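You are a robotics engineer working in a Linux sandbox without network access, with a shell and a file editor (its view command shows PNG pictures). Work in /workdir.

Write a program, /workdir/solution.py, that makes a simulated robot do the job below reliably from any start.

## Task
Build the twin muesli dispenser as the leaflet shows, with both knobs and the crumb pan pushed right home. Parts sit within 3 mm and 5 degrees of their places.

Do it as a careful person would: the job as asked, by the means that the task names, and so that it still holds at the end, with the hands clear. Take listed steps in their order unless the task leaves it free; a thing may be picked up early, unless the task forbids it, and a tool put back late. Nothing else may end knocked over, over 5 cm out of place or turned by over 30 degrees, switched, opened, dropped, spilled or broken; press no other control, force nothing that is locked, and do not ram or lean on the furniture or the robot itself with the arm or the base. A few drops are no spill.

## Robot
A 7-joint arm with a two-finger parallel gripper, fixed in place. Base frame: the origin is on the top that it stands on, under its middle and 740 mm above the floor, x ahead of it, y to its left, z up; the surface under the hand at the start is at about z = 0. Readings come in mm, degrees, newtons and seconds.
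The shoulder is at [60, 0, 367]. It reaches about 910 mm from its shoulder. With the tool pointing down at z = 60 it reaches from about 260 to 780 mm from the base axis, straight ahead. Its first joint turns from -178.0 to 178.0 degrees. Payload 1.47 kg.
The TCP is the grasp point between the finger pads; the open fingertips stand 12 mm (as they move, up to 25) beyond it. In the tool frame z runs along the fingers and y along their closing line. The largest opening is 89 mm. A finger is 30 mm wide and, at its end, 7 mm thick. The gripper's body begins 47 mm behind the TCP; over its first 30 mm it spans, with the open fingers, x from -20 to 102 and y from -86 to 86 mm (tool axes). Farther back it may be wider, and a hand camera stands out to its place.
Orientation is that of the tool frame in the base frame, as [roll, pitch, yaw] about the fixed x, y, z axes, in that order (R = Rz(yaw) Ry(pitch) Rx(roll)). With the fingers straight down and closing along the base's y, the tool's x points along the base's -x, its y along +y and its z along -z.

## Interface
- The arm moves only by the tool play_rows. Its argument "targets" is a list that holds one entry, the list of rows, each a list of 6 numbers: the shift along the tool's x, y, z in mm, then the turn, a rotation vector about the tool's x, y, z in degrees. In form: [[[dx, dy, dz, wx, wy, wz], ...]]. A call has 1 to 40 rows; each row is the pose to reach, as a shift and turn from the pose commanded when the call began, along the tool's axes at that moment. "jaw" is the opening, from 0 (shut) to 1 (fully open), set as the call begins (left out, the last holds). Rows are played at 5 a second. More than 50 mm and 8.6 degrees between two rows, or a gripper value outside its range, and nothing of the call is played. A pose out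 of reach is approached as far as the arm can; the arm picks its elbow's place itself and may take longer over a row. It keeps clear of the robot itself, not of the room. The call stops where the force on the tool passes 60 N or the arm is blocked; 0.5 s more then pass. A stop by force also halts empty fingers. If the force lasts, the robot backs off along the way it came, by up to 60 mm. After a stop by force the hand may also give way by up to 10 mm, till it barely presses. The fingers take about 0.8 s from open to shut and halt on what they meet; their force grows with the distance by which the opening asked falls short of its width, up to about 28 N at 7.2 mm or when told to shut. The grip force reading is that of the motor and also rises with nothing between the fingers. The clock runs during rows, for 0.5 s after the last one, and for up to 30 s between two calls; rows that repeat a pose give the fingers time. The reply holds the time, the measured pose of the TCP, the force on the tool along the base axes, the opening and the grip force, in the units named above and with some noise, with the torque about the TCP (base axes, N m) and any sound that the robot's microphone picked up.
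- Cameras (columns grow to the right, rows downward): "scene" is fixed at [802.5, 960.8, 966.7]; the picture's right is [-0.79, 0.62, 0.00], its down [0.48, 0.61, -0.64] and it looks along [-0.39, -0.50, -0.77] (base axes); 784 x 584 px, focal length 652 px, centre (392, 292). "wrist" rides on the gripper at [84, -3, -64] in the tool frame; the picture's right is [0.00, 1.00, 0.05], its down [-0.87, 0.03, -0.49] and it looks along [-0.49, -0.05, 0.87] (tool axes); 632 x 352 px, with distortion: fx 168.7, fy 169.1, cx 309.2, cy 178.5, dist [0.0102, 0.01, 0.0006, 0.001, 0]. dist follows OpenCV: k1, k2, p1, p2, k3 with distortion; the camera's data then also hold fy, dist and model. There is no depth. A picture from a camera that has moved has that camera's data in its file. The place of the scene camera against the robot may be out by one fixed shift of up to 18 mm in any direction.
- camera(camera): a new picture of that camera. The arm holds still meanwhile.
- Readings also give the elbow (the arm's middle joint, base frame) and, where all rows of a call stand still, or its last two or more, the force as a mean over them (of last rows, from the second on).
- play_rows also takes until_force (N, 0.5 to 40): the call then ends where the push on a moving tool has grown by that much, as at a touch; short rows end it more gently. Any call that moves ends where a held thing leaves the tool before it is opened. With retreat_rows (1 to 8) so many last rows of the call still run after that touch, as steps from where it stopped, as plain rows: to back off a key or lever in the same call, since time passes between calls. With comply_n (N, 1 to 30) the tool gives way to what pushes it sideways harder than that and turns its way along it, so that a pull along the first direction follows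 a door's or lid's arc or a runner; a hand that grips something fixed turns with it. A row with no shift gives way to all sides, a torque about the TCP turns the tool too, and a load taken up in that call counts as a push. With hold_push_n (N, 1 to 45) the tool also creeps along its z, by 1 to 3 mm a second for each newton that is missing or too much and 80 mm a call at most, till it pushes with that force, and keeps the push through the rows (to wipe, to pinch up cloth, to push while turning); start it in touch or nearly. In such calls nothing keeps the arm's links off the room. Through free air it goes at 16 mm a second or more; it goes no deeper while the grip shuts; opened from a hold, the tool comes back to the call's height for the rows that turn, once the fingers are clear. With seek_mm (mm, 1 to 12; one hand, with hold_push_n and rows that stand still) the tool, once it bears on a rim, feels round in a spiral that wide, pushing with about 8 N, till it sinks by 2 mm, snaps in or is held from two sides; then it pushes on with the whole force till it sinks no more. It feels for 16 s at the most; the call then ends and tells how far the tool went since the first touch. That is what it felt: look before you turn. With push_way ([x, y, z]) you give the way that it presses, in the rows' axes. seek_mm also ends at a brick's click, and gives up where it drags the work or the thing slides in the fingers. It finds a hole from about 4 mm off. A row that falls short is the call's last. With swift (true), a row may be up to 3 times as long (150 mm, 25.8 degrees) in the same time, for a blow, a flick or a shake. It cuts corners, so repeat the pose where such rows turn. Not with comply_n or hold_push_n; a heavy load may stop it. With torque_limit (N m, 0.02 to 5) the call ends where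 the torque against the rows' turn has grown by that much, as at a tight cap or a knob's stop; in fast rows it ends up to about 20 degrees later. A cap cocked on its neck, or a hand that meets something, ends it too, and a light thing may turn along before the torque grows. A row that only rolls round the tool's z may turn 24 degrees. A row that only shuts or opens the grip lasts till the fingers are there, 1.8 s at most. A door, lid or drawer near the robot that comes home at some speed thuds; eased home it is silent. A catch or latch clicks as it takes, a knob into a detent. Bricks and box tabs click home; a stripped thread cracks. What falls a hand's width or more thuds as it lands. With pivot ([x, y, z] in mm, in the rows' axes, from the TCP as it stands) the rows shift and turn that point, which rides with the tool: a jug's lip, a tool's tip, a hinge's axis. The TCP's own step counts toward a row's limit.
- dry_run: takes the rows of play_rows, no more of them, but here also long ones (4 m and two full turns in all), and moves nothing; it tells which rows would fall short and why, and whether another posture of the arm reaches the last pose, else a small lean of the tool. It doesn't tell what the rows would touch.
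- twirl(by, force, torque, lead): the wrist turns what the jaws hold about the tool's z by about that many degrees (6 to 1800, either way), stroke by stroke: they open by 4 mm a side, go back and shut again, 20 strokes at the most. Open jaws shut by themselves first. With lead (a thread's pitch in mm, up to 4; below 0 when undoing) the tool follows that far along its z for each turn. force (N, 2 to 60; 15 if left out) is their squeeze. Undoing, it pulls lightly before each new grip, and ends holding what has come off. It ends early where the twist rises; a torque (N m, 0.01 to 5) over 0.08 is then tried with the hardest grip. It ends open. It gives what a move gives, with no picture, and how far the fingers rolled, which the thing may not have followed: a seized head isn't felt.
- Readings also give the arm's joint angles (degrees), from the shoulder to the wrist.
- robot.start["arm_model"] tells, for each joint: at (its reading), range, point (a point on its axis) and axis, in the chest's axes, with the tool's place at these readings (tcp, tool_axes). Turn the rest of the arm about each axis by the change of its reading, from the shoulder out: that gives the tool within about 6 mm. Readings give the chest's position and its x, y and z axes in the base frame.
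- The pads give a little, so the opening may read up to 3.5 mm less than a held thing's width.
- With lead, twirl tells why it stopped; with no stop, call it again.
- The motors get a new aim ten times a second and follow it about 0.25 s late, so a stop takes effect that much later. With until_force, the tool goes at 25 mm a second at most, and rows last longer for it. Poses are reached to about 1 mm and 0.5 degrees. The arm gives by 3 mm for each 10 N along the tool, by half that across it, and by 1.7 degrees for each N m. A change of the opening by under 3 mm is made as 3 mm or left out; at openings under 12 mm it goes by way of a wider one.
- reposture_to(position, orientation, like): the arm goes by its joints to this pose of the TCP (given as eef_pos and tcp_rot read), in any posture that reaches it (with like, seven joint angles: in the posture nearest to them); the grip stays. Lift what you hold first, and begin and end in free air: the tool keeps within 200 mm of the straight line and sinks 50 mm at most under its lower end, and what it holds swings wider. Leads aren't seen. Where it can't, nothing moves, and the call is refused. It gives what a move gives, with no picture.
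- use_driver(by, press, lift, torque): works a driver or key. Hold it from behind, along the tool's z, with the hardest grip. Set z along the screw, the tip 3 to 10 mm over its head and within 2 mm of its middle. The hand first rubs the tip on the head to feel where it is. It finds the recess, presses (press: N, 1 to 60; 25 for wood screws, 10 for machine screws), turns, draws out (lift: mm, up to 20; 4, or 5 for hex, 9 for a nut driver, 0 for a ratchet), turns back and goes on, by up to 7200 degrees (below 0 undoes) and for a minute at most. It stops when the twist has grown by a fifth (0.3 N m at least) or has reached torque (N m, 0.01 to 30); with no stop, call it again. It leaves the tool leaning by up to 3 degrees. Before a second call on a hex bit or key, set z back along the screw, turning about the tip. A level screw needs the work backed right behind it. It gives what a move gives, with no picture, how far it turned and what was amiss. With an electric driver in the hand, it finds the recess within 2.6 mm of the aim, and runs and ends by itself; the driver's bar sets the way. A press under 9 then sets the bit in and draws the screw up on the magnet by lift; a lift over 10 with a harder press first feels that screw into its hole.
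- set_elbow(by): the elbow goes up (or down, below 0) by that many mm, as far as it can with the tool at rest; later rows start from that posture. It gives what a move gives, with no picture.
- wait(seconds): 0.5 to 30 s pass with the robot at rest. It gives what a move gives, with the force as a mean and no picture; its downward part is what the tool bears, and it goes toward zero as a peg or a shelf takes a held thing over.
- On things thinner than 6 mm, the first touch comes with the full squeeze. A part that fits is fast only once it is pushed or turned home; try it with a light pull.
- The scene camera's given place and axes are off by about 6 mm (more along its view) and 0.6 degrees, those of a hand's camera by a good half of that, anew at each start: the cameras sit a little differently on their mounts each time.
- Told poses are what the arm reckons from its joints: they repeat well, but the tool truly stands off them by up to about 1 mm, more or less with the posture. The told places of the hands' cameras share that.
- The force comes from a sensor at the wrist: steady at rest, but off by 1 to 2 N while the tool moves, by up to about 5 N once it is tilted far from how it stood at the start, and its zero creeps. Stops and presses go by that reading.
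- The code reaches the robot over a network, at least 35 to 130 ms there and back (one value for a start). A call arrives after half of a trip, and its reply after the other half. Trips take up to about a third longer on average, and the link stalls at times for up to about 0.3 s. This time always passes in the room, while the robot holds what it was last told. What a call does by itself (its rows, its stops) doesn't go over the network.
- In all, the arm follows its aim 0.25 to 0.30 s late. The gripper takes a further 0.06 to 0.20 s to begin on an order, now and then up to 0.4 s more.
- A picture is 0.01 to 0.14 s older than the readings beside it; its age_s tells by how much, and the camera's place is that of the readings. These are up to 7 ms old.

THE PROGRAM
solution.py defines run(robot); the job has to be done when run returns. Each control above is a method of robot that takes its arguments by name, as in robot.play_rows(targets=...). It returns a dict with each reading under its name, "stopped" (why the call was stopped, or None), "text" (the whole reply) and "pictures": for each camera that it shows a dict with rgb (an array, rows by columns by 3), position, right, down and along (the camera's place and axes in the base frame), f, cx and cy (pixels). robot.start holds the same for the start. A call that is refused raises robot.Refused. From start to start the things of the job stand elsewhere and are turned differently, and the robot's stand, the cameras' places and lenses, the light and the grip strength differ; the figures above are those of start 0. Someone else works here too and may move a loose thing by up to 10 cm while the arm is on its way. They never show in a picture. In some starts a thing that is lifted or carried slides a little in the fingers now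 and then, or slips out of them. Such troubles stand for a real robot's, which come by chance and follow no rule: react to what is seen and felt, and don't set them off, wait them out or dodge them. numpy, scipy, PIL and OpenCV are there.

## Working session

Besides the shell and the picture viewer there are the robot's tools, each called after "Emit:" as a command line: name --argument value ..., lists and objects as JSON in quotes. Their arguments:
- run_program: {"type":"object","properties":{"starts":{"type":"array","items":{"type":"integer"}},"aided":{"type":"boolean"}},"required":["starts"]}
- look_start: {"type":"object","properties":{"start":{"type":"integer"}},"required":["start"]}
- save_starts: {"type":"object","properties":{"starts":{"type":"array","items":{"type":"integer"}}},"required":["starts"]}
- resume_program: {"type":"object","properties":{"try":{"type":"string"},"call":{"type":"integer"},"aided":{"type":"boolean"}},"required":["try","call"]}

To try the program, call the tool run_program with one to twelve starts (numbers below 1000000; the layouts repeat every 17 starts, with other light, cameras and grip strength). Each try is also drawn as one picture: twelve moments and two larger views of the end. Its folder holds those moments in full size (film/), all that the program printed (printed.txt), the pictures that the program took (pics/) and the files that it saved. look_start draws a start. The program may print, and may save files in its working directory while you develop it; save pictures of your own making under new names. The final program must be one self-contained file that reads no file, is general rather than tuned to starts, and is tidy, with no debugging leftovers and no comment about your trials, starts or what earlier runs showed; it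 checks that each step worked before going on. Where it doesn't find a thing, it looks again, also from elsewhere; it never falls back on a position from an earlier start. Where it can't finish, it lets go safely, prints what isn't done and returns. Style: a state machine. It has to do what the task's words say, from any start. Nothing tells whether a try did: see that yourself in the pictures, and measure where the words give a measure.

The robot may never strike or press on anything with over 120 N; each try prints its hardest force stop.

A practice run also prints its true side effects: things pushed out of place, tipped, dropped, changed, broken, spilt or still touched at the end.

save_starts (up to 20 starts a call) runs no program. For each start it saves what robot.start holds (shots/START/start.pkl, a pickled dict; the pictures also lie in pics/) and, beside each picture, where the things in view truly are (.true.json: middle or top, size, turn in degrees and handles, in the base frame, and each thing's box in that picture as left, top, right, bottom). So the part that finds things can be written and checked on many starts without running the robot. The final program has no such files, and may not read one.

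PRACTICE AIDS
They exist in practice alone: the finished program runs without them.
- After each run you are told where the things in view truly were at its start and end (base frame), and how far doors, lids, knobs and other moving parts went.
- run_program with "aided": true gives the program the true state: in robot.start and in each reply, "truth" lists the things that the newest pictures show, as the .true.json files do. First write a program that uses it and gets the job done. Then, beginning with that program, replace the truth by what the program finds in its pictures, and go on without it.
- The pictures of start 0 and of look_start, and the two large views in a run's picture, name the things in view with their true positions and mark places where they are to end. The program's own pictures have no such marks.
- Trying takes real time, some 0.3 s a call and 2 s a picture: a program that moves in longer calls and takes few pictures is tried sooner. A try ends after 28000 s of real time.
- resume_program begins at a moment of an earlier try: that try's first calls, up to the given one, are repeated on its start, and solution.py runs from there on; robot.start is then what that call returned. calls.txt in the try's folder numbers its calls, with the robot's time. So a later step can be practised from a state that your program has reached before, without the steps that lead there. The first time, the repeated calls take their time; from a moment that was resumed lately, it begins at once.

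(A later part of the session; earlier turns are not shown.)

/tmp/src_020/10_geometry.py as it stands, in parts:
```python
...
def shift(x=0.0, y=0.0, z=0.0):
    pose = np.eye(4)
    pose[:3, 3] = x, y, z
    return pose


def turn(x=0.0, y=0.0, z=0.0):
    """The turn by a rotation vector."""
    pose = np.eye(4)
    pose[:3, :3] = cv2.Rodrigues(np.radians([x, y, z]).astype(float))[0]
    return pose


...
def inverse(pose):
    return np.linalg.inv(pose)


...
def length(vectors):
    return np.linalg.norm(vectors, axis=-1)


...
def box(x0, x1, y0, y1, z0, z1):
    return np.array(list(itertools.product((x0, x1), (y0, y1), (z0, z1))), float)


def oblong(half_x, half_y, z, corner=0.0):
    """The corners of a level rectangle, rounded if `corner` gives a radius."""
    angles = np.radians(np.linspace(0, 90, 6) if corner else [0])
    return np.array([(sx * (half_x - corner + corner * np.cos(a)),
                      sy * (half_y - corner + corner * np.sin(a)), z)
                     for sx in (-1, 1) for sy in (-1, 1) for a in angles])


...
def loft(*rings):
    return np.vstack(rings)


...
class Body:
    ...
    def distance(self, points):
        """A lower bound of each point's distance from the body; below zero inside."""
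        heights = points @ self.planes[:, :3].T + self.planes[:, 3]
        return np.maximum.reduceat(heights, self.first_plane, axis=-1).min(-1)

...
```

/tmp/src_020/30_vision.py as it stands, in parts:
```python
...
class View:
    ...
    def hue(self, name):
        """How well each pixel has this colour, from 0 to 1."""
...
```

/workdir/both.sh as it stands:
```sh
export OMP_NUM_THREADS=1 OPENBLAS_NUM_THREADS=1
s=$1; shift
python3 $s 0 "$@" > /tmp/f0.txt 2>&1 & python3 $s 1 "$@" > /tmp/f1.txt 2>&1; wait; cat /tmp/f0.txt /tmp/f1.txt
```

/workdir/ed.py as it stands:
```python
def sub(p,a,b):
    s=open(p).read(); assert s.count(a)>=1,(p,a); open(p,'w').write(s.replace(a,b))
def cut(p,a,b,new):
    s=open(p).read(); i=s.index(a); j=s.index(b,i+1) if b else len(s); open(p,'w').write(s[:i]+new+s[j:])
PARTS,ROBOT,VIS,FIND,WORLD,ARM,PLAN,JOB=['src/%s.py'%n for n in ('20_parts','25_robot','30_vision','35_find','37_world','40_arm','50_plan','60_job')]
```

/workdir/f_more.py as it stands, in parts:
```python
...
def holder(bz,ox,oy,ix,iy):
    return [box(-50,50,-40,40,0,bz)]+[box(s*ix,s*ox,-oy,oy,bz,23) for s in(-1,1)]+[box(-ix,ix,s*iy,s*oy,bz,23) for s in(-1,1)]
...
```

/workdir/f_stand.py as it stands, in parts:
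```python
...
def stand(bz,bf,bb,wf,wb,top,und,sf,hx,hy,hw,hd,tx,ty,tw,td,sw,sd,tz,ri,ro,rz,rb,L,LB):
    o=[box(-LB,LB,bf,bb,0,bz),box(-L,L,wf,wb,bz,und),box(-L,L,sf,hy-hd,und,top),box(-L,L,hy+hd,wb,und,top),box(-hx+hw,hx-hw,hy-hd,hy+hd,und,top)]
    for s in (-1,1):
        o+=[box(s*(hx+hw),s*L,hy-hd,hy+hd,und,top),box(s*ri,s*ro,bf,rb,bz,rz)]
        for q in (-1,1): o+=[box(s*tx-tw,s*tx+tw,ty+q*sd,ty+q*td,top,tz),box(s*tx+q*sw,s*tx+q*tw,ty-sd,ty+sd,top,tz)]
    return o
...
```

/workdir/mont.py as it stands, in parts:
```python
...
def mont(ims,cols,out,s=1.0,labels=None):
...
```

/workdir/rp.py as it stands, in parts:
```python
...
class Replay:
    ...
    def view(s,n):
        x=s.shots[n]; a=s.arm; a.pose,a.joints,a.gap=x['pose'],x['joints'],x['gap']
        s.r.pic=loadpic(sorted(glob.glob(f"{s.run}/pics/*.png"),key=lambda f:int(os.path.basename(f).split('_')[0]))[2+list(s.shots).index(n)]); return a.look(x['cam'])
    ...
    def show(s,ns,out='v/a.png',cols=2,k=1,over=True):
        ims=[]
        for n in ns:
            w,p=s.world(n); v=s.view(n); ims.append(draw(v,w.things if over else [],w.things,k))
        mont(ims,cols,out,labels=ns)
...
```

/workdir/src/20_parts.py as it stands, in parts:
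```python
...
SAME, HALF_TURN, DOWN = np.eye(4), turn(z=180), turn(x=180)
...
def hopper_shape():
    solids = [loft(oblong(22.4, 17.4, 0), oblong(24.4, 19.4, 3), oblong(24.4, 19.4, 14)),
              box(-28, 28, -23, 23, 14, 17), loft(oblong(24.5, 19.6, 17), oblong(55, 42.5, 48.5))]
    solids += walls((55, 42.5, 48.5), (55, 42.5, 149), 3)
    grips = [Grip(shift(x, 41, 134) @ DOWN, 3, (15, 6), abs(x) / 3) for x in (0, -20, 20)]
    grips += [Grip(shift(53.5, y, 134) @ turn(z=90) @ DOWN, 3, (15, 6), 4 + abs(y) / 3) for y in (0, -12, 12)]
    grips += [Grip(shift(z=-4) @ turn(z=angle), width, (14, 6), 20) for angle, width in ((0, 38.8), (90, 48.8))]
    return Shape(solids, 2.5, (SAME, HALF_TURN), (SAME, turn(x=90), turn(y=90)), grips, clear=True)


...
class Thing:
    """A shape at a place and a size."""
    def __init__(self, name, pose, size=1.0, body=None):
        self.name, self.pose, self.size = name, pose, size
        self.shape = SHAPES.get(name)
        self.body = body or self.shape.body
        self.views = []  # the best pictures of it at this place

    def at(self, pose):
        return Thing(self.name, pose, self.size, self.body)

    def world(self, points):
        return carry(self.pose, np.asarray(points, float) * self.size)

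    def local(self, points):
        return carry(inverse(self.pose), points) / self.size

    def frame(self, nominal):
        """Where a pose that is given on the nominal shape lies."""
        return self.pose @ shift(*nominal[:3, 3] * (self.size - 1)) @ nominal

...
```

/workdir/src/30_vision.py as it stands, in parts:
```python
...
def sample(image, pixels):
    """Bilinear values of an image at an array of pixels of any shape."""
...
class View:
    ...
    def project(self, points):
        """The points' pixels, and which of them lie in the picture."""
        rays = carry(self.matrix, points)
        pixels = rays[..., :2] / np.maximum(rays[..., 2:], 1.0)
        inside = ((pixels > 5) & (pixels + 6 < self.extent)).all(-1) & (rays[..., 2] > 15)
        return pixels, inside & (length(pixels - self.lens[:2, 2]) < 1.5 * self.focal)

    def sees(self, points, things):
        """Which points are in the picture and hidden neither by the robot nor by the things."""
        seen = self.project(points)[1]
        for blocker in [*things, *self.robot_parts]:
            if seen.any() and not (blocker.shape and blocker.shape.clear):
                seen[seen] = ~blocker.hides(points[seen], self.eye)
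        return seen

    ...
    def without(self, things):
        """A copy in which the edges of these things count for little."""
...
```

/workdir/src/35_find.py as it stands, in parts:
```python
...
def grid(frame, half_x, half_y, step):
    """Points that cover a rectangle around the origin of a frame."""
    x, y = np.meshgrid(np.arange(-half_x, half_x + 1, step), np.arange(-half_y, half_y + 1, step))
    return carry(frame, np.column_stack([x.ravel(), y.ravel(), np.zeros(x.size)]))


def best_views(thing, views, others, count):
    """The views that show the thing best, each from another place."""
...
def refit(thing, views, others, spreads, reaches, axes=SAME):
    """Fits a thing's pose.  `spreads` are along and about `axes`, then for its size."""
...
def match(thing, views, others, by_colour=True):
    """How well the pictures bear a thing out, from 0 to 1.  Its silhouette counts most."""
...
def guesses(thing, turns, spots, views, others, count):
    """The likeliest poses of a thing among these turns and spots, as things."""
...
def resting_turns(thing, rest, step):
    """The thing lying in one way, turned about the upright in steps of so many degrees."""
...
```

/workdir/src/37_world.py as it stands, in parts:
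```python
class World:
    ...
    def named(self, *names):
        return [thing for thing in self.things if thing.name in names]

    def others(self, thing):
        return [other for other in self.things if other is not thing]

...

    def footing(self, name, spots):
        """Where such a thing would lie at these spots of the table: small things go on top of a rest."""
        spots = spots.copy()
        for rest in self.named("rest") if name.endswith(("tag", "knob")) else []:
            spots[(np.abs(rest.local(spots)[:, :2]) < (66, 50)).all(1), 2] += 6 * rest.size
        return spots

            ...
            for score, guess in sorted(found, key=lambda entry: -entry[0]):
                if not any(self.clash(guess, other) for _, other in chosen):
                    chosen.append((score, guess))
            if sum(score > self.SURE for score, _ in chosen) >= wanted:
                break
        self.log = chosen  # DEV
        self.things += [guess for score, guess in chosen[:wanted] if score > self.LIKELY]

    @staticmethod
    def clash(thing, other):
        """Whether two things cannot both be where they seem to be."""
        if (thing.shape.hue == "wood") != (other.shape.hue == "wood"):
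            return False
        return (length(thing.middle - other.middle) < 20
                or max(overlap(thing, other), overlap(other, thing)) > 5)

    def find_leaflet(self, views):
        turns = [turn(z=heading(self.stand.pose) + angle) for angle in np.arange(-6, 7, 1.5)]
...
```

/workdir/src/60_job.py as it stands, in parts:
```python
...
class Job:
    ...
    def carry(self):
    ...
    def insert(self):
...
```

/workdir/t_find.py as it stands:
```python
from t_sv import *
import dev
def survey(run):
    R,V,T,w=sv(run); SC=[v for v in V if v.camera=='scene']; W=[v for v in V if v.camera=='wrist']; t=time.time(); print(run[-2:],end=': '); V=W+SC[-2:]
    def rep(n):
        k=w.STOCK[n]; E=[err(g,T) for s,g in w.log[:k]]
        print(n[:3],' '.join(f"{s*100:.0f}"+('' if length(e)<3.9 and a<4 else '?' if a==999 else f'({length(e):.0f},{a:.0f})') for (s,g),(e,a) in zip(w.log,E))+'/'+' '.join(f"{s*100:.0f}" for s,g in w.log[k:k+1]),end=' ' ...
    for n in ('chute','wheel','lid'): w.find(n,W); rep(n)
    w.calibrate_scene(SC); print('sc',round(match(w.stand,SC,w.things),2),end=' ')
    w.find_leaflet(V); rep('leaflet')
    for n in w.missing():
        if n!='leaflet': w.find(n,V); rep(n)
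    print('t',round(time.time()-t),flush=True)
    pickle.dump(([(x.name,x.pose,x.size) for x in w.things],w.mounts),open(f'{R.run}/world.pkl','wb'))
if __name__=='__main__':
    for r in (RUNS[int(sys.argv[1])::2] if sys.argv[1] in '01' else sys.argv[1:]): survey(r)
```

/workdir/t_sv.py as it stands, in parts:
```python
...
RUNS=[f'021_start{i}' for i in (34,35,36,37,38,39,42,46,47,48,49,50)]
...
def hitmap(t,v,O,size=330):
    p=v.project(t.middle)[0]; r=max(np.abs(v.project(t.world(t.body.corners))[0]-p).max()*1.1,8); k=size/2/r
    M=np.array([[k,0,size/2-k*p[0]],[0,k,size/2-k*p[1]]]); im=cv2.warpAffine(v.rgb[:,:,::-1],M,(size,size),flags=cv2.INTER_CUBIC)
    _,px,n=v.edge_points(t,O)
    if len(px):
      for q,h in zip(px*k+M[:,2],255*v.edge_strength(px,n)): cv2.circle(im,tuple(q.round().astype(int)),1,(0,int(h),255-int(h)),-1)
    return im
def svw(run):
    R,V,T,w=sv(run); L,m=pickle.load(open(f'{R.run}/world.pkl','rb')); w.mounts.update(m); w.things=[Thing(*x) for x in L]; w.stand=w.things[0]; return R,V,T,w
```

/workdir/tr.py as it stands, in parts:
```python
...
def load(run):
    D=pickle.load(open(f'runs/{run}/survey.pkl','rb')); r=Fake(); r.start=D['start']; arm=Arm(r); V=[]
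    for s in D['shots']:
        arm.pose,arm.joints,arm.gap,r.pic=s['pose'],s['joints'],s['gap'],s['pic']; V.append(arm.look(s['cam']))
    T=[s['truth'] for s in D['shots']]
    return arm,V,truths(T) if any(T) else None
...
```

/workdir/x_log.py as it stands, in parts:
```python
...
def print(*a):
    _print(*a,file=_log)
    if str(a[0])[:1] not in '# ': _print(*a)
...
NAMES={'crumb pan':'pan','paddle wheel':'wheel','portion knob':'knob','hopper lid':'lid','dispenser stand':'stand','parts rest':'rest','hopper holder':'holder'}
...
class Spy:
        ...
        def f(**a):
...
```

View /workdir/v/a.png

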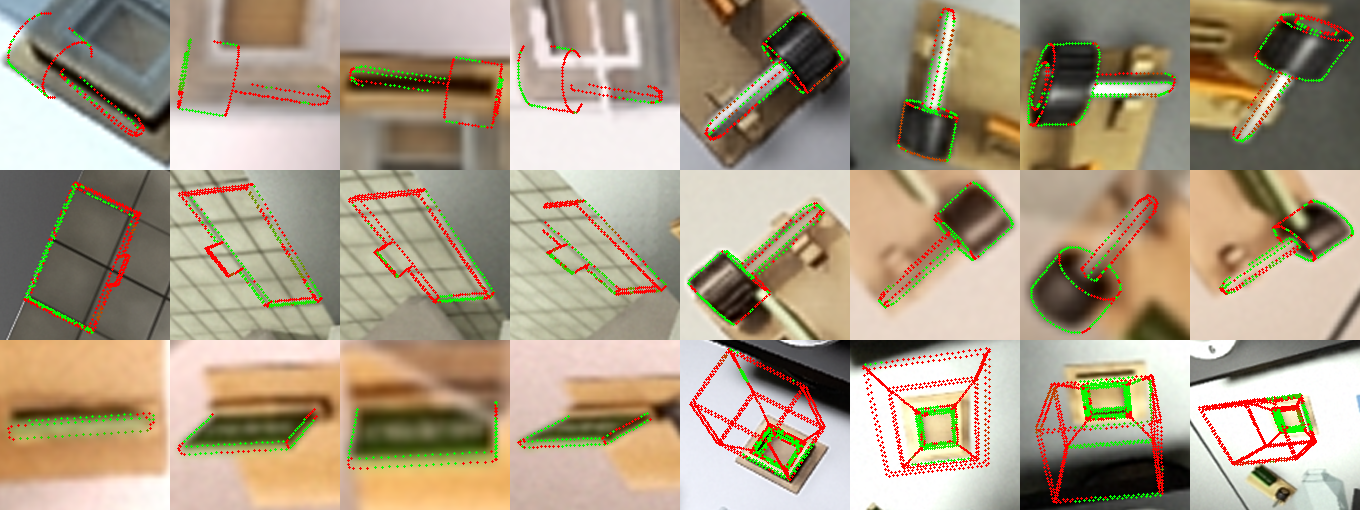

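```bash
cd /workdir && export OMP_NUM_THREADS=1 OPENBLAS_NUM_THREADS=1 && python3 - <<'E'
from ed import *
cut(WORLD,"    def footing(self","    @staticmethod\n    def clash",'''    def areas(self, name, spots):
        """These spots of the table; for a small thing also the top of each rest among them."""
        tops = []
        for rest in self.named("rest") if name.endswith(("tag", "knob")) else []:
            under = (np.abs(rest.local(spots)[:, :2]) < (60, 44)).all(1)
            if under.any():
                spots = spots[~under]
                tops.append(grid(rest.frame(shift(z=6)), 66, 51, 3))
        return [spots, *tops]

    def sightings(self, model, rest, spots, views, others, count):
        """Things like the model, lying in one way, where the views suggest them."""
        turns = resting_turns(model, rest, 440 / (model.body.radius + 10))
        tries = [guess for area in self.areas(model.name, spots)
                 for guess in guesses(model, turns, area, views, others, count)]
        if len(model.shape.twins) == 1:
            tries += [model.at(guess.pose @ HALF_TURN) for guess in tries[:4]]
        if model.name == "hopper" and rest is model.shape.rests[0]:
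            tries += [model.at(holder.frame(shift(z=9))) for holder in self.named("holder")
                      if holder.pose[2, 2] > 0 and length(spots - holder.middle).min() < 20]
        return [self.settled(guess, best_views(guess, views, others, 6), others) for guess in tries]

    @staticmethod
    def settled(thing, views, others):
        """The thing, fitted to the views and scored by them."""
        refit(thing, views, others, (5, 5, 0.5, 0, 0, 5), (3.5, 2.5, 2, 1.5))
        thing.views, thing.score = views, match(thing, views, others)
        return thing

    def sift(self, found, others, count):
        """The best of the sightings that can all be true."""
        def distinct(things):
            chosen = []
            for thing in sorted(things, key=lambda thing: -thing.score):
                if not any(self.clash(thing, other) for other in [*others, *chosen]):
                    chosen.append(thing)
            return chosen

        best = distinct(found)[:count + 2]
        nearby = [self.settled(thing.at(shift(*turn(z=angle)[:3, 0] * 4) @ thing.pose), thing.views, others)
                  for thing in best for angle in range(0, 360, 72)]
        self.log = distinct(best + nearby)  # DEV
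        return distinct(best + nearby)[:count]

    def find(self, name, views):
        """Adds as many of the missing things of this kind as the views show."""
        model, wanted, found = Thing(name, SAME, self.stand.size), self.STOCK[name] - len(self.named(name)), []
        views, spots = [view.without(self.things) for view in views], grid(self.stand.pose @ shift(y=30), 650, 320, 5)
        for rest in model.shape.rests:
            found += self.sightings(model, rest, spots, views, self.things, 4 + 3 * wanted)
            found = self.sift(found, self.things, wanted)
            if sum(thing.score > self.SURE for thing in found) == wanted:
                break
        self.things += [thing for thing in found if thing.score > self.LIKELY]

''')
sub(PARTS,"        self.views = []  # the best pictures of it at this place","        self.views, self.score = [], 0  # the best pictures of it at this place, and how well they show it")
sub(PARTS,'''    solids = [loft(oblong(22.4, 17.4, 0), oblong(24.4, 19.4, 3), oblong(24.4, 19.4, 14)),
              box(-28, 28, -23, 23, 14, 17), loft(oblong(24.5, 19.6, 17), oblong(55, 42.5, 48.5))]''','''    solids = [box(-24.4, 24.4, -19.4, 19.4, 0, 17), loft(oblong(24.4, 19.4, 17), oblong(55, 42.5, 48.5))]''')
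E
sed -i 's|print(n\[:3\],|w.log=[x if isinstance(x,tuple) else (x.score,x) for x in w.log]; E=[err(g,T) for s,g in w.log[:k]]; print(n[:3],|; s|; E=\[err(g,T) for s,g in w.log\[:k\]\]$||' t_find.py && sed -i 's|f"{s\*100:.0f}" for s,g in w.log\[k:k+1\]|f"{s*100:.0f}"+(str(w.stand.local(g.middle).round().astype(int)) if s>.5 else "") for s,g in w.log[k:k+1]|' t_find.py && sh both.sh t_find.py
```

```text
34: chu 74 71/37 whe 68 63/ lid 89 81/41 sc 0.75 lea 55(8,0)/54[384 298 141] pan 67/31 res 60 60/38 hol 81 77/13 kno 61 61/32 mue 57/18 gra 58/22 hop 51 47/18 t 57
36: chu 71 67/34 whe 64 64/ lid 87 85/50[659  45  16] sc 0.71 lea 62/59[363 284 148] pan 69/35 res 64 63/47 hol 70 62/ kno 63 59/39 mue 70/35 gra 52(5,0)/8 hop 52 44/30 t 82
38: chu 72 70/27 whe 60 59/ lid 86 85/46 sc 0.71 lea 57(25,0)/56[431 318 151] pan 68/26 res 65 52/43 hol 75 74/25 kno 54 54/53[-480  106   16] mue 39/15 gra 47/7 hop 53 39/28 t 80
42: chu 69 69/8 whe 62 54/ lid 89 86/47 sc 0.82 lea 59(18,0)/58[353 289 131] pan 67(4,0)/43 res 60 52/47 hol 81 78/8 kno 51(377,5) 49/47 mue 35/4 gra 38/5 hop 48(4,0) 45/29 t 77
47: chu 75 65/31 whe 62 59/ lid 89 81/52[613   5  16] sc 0.66 lea 56?/56[369 287 144] pan 69/37 res 63 63/36 hol 79(752,180) 75/25 kno 63 63(422,21)/58[-289 -202   22] mue 64/29 gra 55/15 hop 55(1,48) 45/39 t 81
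49: chu 66 66/ whe 66 61/ lid 90 71/43 sc 0.67 lea 61(6,0)/60[402 299 154] pan 67/ res 63 62/43 hol 71 67/ kno 59 53/50 mue 57/10 gra 67/22 hop 50 41/25 t 79
35: chu 75 71/29 whe 64 62/ lid 86 84/41 sc 0.75 lea 62(5,1)/60[333 317 151] pan 69/46 res 60 60/45 hol 82 70/ kno 75 62/35 mue 64/12 gra 51/30 hop 53 46/22 t 61
37: chu 73 66/16 whe 68 61/ lid 89 82/46 sc 0.8 lea 62(17,1)/58[376 301 140] pan 69/34 res 67 65/48 hol 85 72/48 kno 56 51/42 mue 56/8 gra 55/10 hop 46 46/27 t 63
39: chu 55 52/19 whe 65 57/ lid 87 83/45 sc 0.8 lea 61(22,0)/61[379 300 141] pan 69/39 res 65 65/35 hol 79 70/ kno 65 60/45 mue 56/19 gra 48/32 hop 52 43/26 t 80
46: chu 67 65/31 whe 54 54/ lid 87 85/44 sc 0.8 lea 68?/67[383 288 137] pan 67/36 res 61 56/31 hol 86(717,180) 54/9 kno 55 52/38 mue 56/23 gra 46(4,4)/8 hop 50 38(9,1)/20 t 81
48: chu 68 66/20 whe 63 61/ lid 88 77/42 sc 0.8 lea 61/58[332 286 136] pan 71/33 res 65 64/43 hol 73 56/ kno 70 61/21 mue 45/18 gra 57/16 hop 50 45/23 t 82
50: chu 77 74/ whe 66 62/ lid 90 83/53[-405  123   17] sc 0.77 lea 61(7,1)/60[373 294 141] pan 69/37 res 66 65/39 hol 80 80/16 kno 64 63/46 mue 47/15 gra 48/23 hop 49 45/16 t 80
```

```bash
cd /workdir && export OMP_NUM_THREADS=1 OPENBLAS_NUM_THREADS=1 && cat > /tmp/a.py <<'E'
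import sys; sys.path.insert(0,'/workdir')
from t_sv import *
ims=[]
def core(s):
    lo,hi=s.body.corners.min(0),s.body.corners.max(0); P=np.random.default_rng(0).uniform(lo,hi,(3000,3)); return P[s.body.distance(P)<0][:60]
for run in RUNS:
    R,V,T,w=svw(run); o=[]
    for t in w.named('knob','muesli tag','granola tag','rest'):
        O=w.others(t); b=best_views(t,V,O,6); c=[]
        for v in b:
            P=t.world(core(t.shape)); P=P[v.sees(P,O)]; c.append(sample(v.hue(t.shape.hue),v.project(P)[0]).sum()/(len(P)+3))
        bad=length(err(t,T)[0])>30; c=np.sort(c)[::-1]
        o.append(('*' if bad else '')+t.name[:1]+''.join(str(min(9,int(x*10))) for x in c))
        if bad: ims+=[hitmap(t,v,O,170) for v in b[:4]]
    print(run[-2:],*o)
mont(ims,8,'v/a.png')
E
python3 /tmp/a.py | sed 's/np.float64//g'
```

```text
34 r888733 r999887 k765555 k877765 m777765 g654433
35 r998888 r997431 k887777 k777766 m877665 g732100
36 r654221 r886644 k888777 k877777 m765444 g754331
37 r998887 r886543 k777666 k877661 m665320 g766550
38 r999886 r543110 k888872 k776653 m666540 g876442
39 r888553 r999998 k877776 k877766 m432200 g877721
42 r844310 r542100 *k88 k777666 m321000 g432220
46 r655311 r654421 k777666 k777666 m664320 g554220
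47 r999977 r885321 k777654 *k8 m653100 g766520
48 r887542 r877411 k776666 k777665 m333200 g651000
49 r654311 r998887 k776665 k877766 m665422 g555500
50 r887552 r999998 k776665 k877777 m532200 g887654
```

View /workdir/v/a.png

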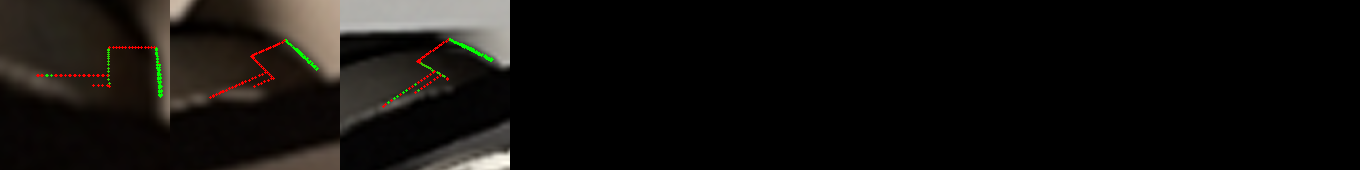

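```bash
cd /workdir && export OMP_NUM_THREADS=1 OPENBLAS_NUM_THREADS=1 && cat > t_creep.py <<'E'
import pickle,sys,glob,numpy as np
for run in sys.argv[2:]:
  L=pickle.load(open(glob.glob(f'runs/*{run}')[0]+'/log.pkl','rb'))
  for n,label,tr in L['creeps']:
    if sys.argv[1] in str(label) and len(tr):
        a=int(np.argmax(np.abs(tr[-1,:3]-tr[0,:3]))) if 'knob' not in str(label) else 1
        print(run,n,label,' '.join(f"{r[a]:.0f}:{abs(r[3+a]):.1f}"+(f"~{np.hypot(*np.delete(r[3:],a)):.1f}" if np.hypot(*np.delete(r[3:],a))>.8 else '') for r in tr),'side',np.delete(tr[-1,:3],a).round(1))
E
python3 t_creep.py knob 020_start3 020_start7 020_start5; python3 t_creep.py pan 020_start3 020_start7 | tail -3; cat t_held.py
```

```text
020_start3 476 right knob -50:0.1 -48:0.0 -46:0.9~1.4 -43:1.1 -43:1.2 -42:2.0~1.1 -41:1.8~1.1 -40:1.9~1.4 -39:1.1~1.1 -38:0.5~0.8 -25:0.3 -14:0.2 -2:2.1~2.1 -1:0.4~1.0 0:0.6 1:0.4 3:2.2 side [0.1 1.1]
020_start3 520 left knob -50:0.1 -48:0.0 -46:0.1 -44:0.1 -42:0.4 -40:0.5~1.1 -38:0.3 -26:1.5~1.9 -24:0.7~1.1 -12:0.3 -1:0.3 -0:0.2 1:1.7~1.0 2:1.8 3:1.9~1.1 4:1.9~1.1 5:1.8~0.9 6:1.5~1.0 side [-0.8  1.5]
020_start3 537 left knob -3:0.1 -1:0.0 0:0.1 1:0.1 2:0.1 4:0.0 5:0.0 5:2.2 side [0.8 0.2]
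020_start7 351 left knob -48:0.1 -47:0.1 -44:0.2 -42:0.2 -40:0.2 -37:0.0 -36:0.4 -23:0.1 -12:0.1 -1:0.1 1:0.1 2:1.2 2:2.9 side [0.2 1.3]
020_start7 386 right knob -49:0.1 -47:0.3 -44:0.2 -42:0.1 -40:1.7~0.9 -39:2.6~1.3 -39:2.7~1.3 -39:2.7~1.3 side [-0.2  0.2]
020_start7 392 right knob -42:2.4~2.9 -42:2.5~2.8 side [-0.2 -1.4]
020_start7 410 right knob -43:0.2 -40:0.2 -38:0.1 -36:0.2 -33:0.0 -32:0.2 -30:0.3 -18:0.2 -6:0.3 -1:0.1 1:0.1 2:0.1 2:2.0~0.9 2:3.6 side [0.1 1.7]
020_start5 424 right knob -51:0.4 -49:0.1 -47:1.4~1.2 -46:1.0~1.2 -44:2.4~2.4 -44:2.4~2.5 -43:0.8~1.8 -40:0.0~1.3 -39:0.1~1.2 -37:0.6~0.8 -24:0.3~1.0 -13:0.6 -0:0.1~1.0 0:1.9~1.1 1:2.3~1.6 side [0.8 3.2]
020_start3 106 crumb pan -3:0.2 -1:1.6 0:1.9 1:1.8 2:2.1 3:1.8 4:1.3 5:2.0 6:1.8 side [ 0.2 -0.1]
020_start7 58 crumb pan 11:0.0 8:0.1 6:0.1 4:0.1 2:1.1 1:4.1 side [0.1 0.1]
020_start7 70 crumb pan -3:0.4 -2:1.7 -2:3.2 side [-0.   0.4]
from rp import *
# true in-hand offsets and stand errors
for run in sys.argv[1:]:
    R=Replay(run)
    for n,x in R.shots.items():
        if x['state']=='carry':
            w,p=R.world(n); T=R.truth(n,p.size); e,a=err(p,T); s,b=err(w.stand,T); S=w.stand.pose[:3,:3]
            print(n,x['step'],'held',(e@x['pose'][:3,:3]).round(1),round(a,1),'stand',(s@S).round(1),'rel',((e-s)@S).round(1),'orth %.0e'%abs(S@S.T-np.eye(3)).max())
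```

```bash
cd /workdir && export OMP_NUM_THREADS=1 OPENBLAS_NUM_THREADS=1 && cat > t_slide.py <<'E'
from rp import *
# true motion of the held part in the tool frame since the grasp
for run in sorted(f[:-8] for a in sys.argv[1:] for f in glob.glob(f'runs/{a}*/log.pkl')):
    L=pickle.load(open(run+'/log.pkl','rb')); ref=None; o=[]; n=0
    for x in L['shots']:
        if x.get('part') is None: continue
        name,pose,size=x['things'][x['part']]; c=[t for t in x['truth'] or [] if NAMES.get(t['name'],t['name'])==name]
        if not c: continue
        t=min(c,key=lambda t:length(t['centre']-x['pose'][:3,3])); loc=carry(inverse(x['pose']),t['centre'])
        if x['hold'] is None: ref=(loc,t['tilt']) if x['state']=='approach' else None
        elif ref:
            d=loc-ref[0]; n+=1
            if np.hypot(d[0],d[2])>2.5 or abs(t['tilt']-ref[1])>3: o.append(f"{x['n']}:{name[:5]}{d.round().astype(int)}t{t['tilt']-ref[1]}")
    print(run[5:],n,*o)
E
python3 t_slide.py 01 020; grep -il "left the tool" runs/*/log.txt runs/*/printed.txt 2>/dev/null | tr '\n' ' '; grep -ih -B2 "left the tool" runs/*/log.txt | cut -c1-160 | head -20
```

```text
012_start2 14 31:pan[  1  -1 -57]t0 34:pan[  0   0 -56]t0 36:pan[  1  -1 -54]t1 75:muesl[ -1   0 -55]t0 79:muesl[ -1   0 -54]t0 81:muesl[ -1   0 -54]t0 103:grano[ -1  -1 -56]t0 107:grano[ -2   0 -55]t0 109:grano[ -1   0 -56]t0 132:chute[  1   0 -56]t0 136:chute[  0   0 -56]t0 138:chute[  1   0 -55]t1 160:chute[  0   0 -57]t0 163:chute[ -1   0 -57]t0
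013_start2 0
014_start2 3 53:pan[  0  18 -43]t62
015_start2 27 290:chute[-1 -1  0]t57 295:chute[-1  0  0]t88
019_start0 0
019_start7 0
020_start0 14
020_start3 28 129:muesl[ 0 -1  0]t24 370:wheel[ 0 -1  1]t-14 372:wheel[-1 -1  0]t-14
020_start5 16 404:knob[-1  0  4]t-4 406:knob[ 0 -1  3]t-1
020_start7 26
runs/014_start2/printed.txt 
```

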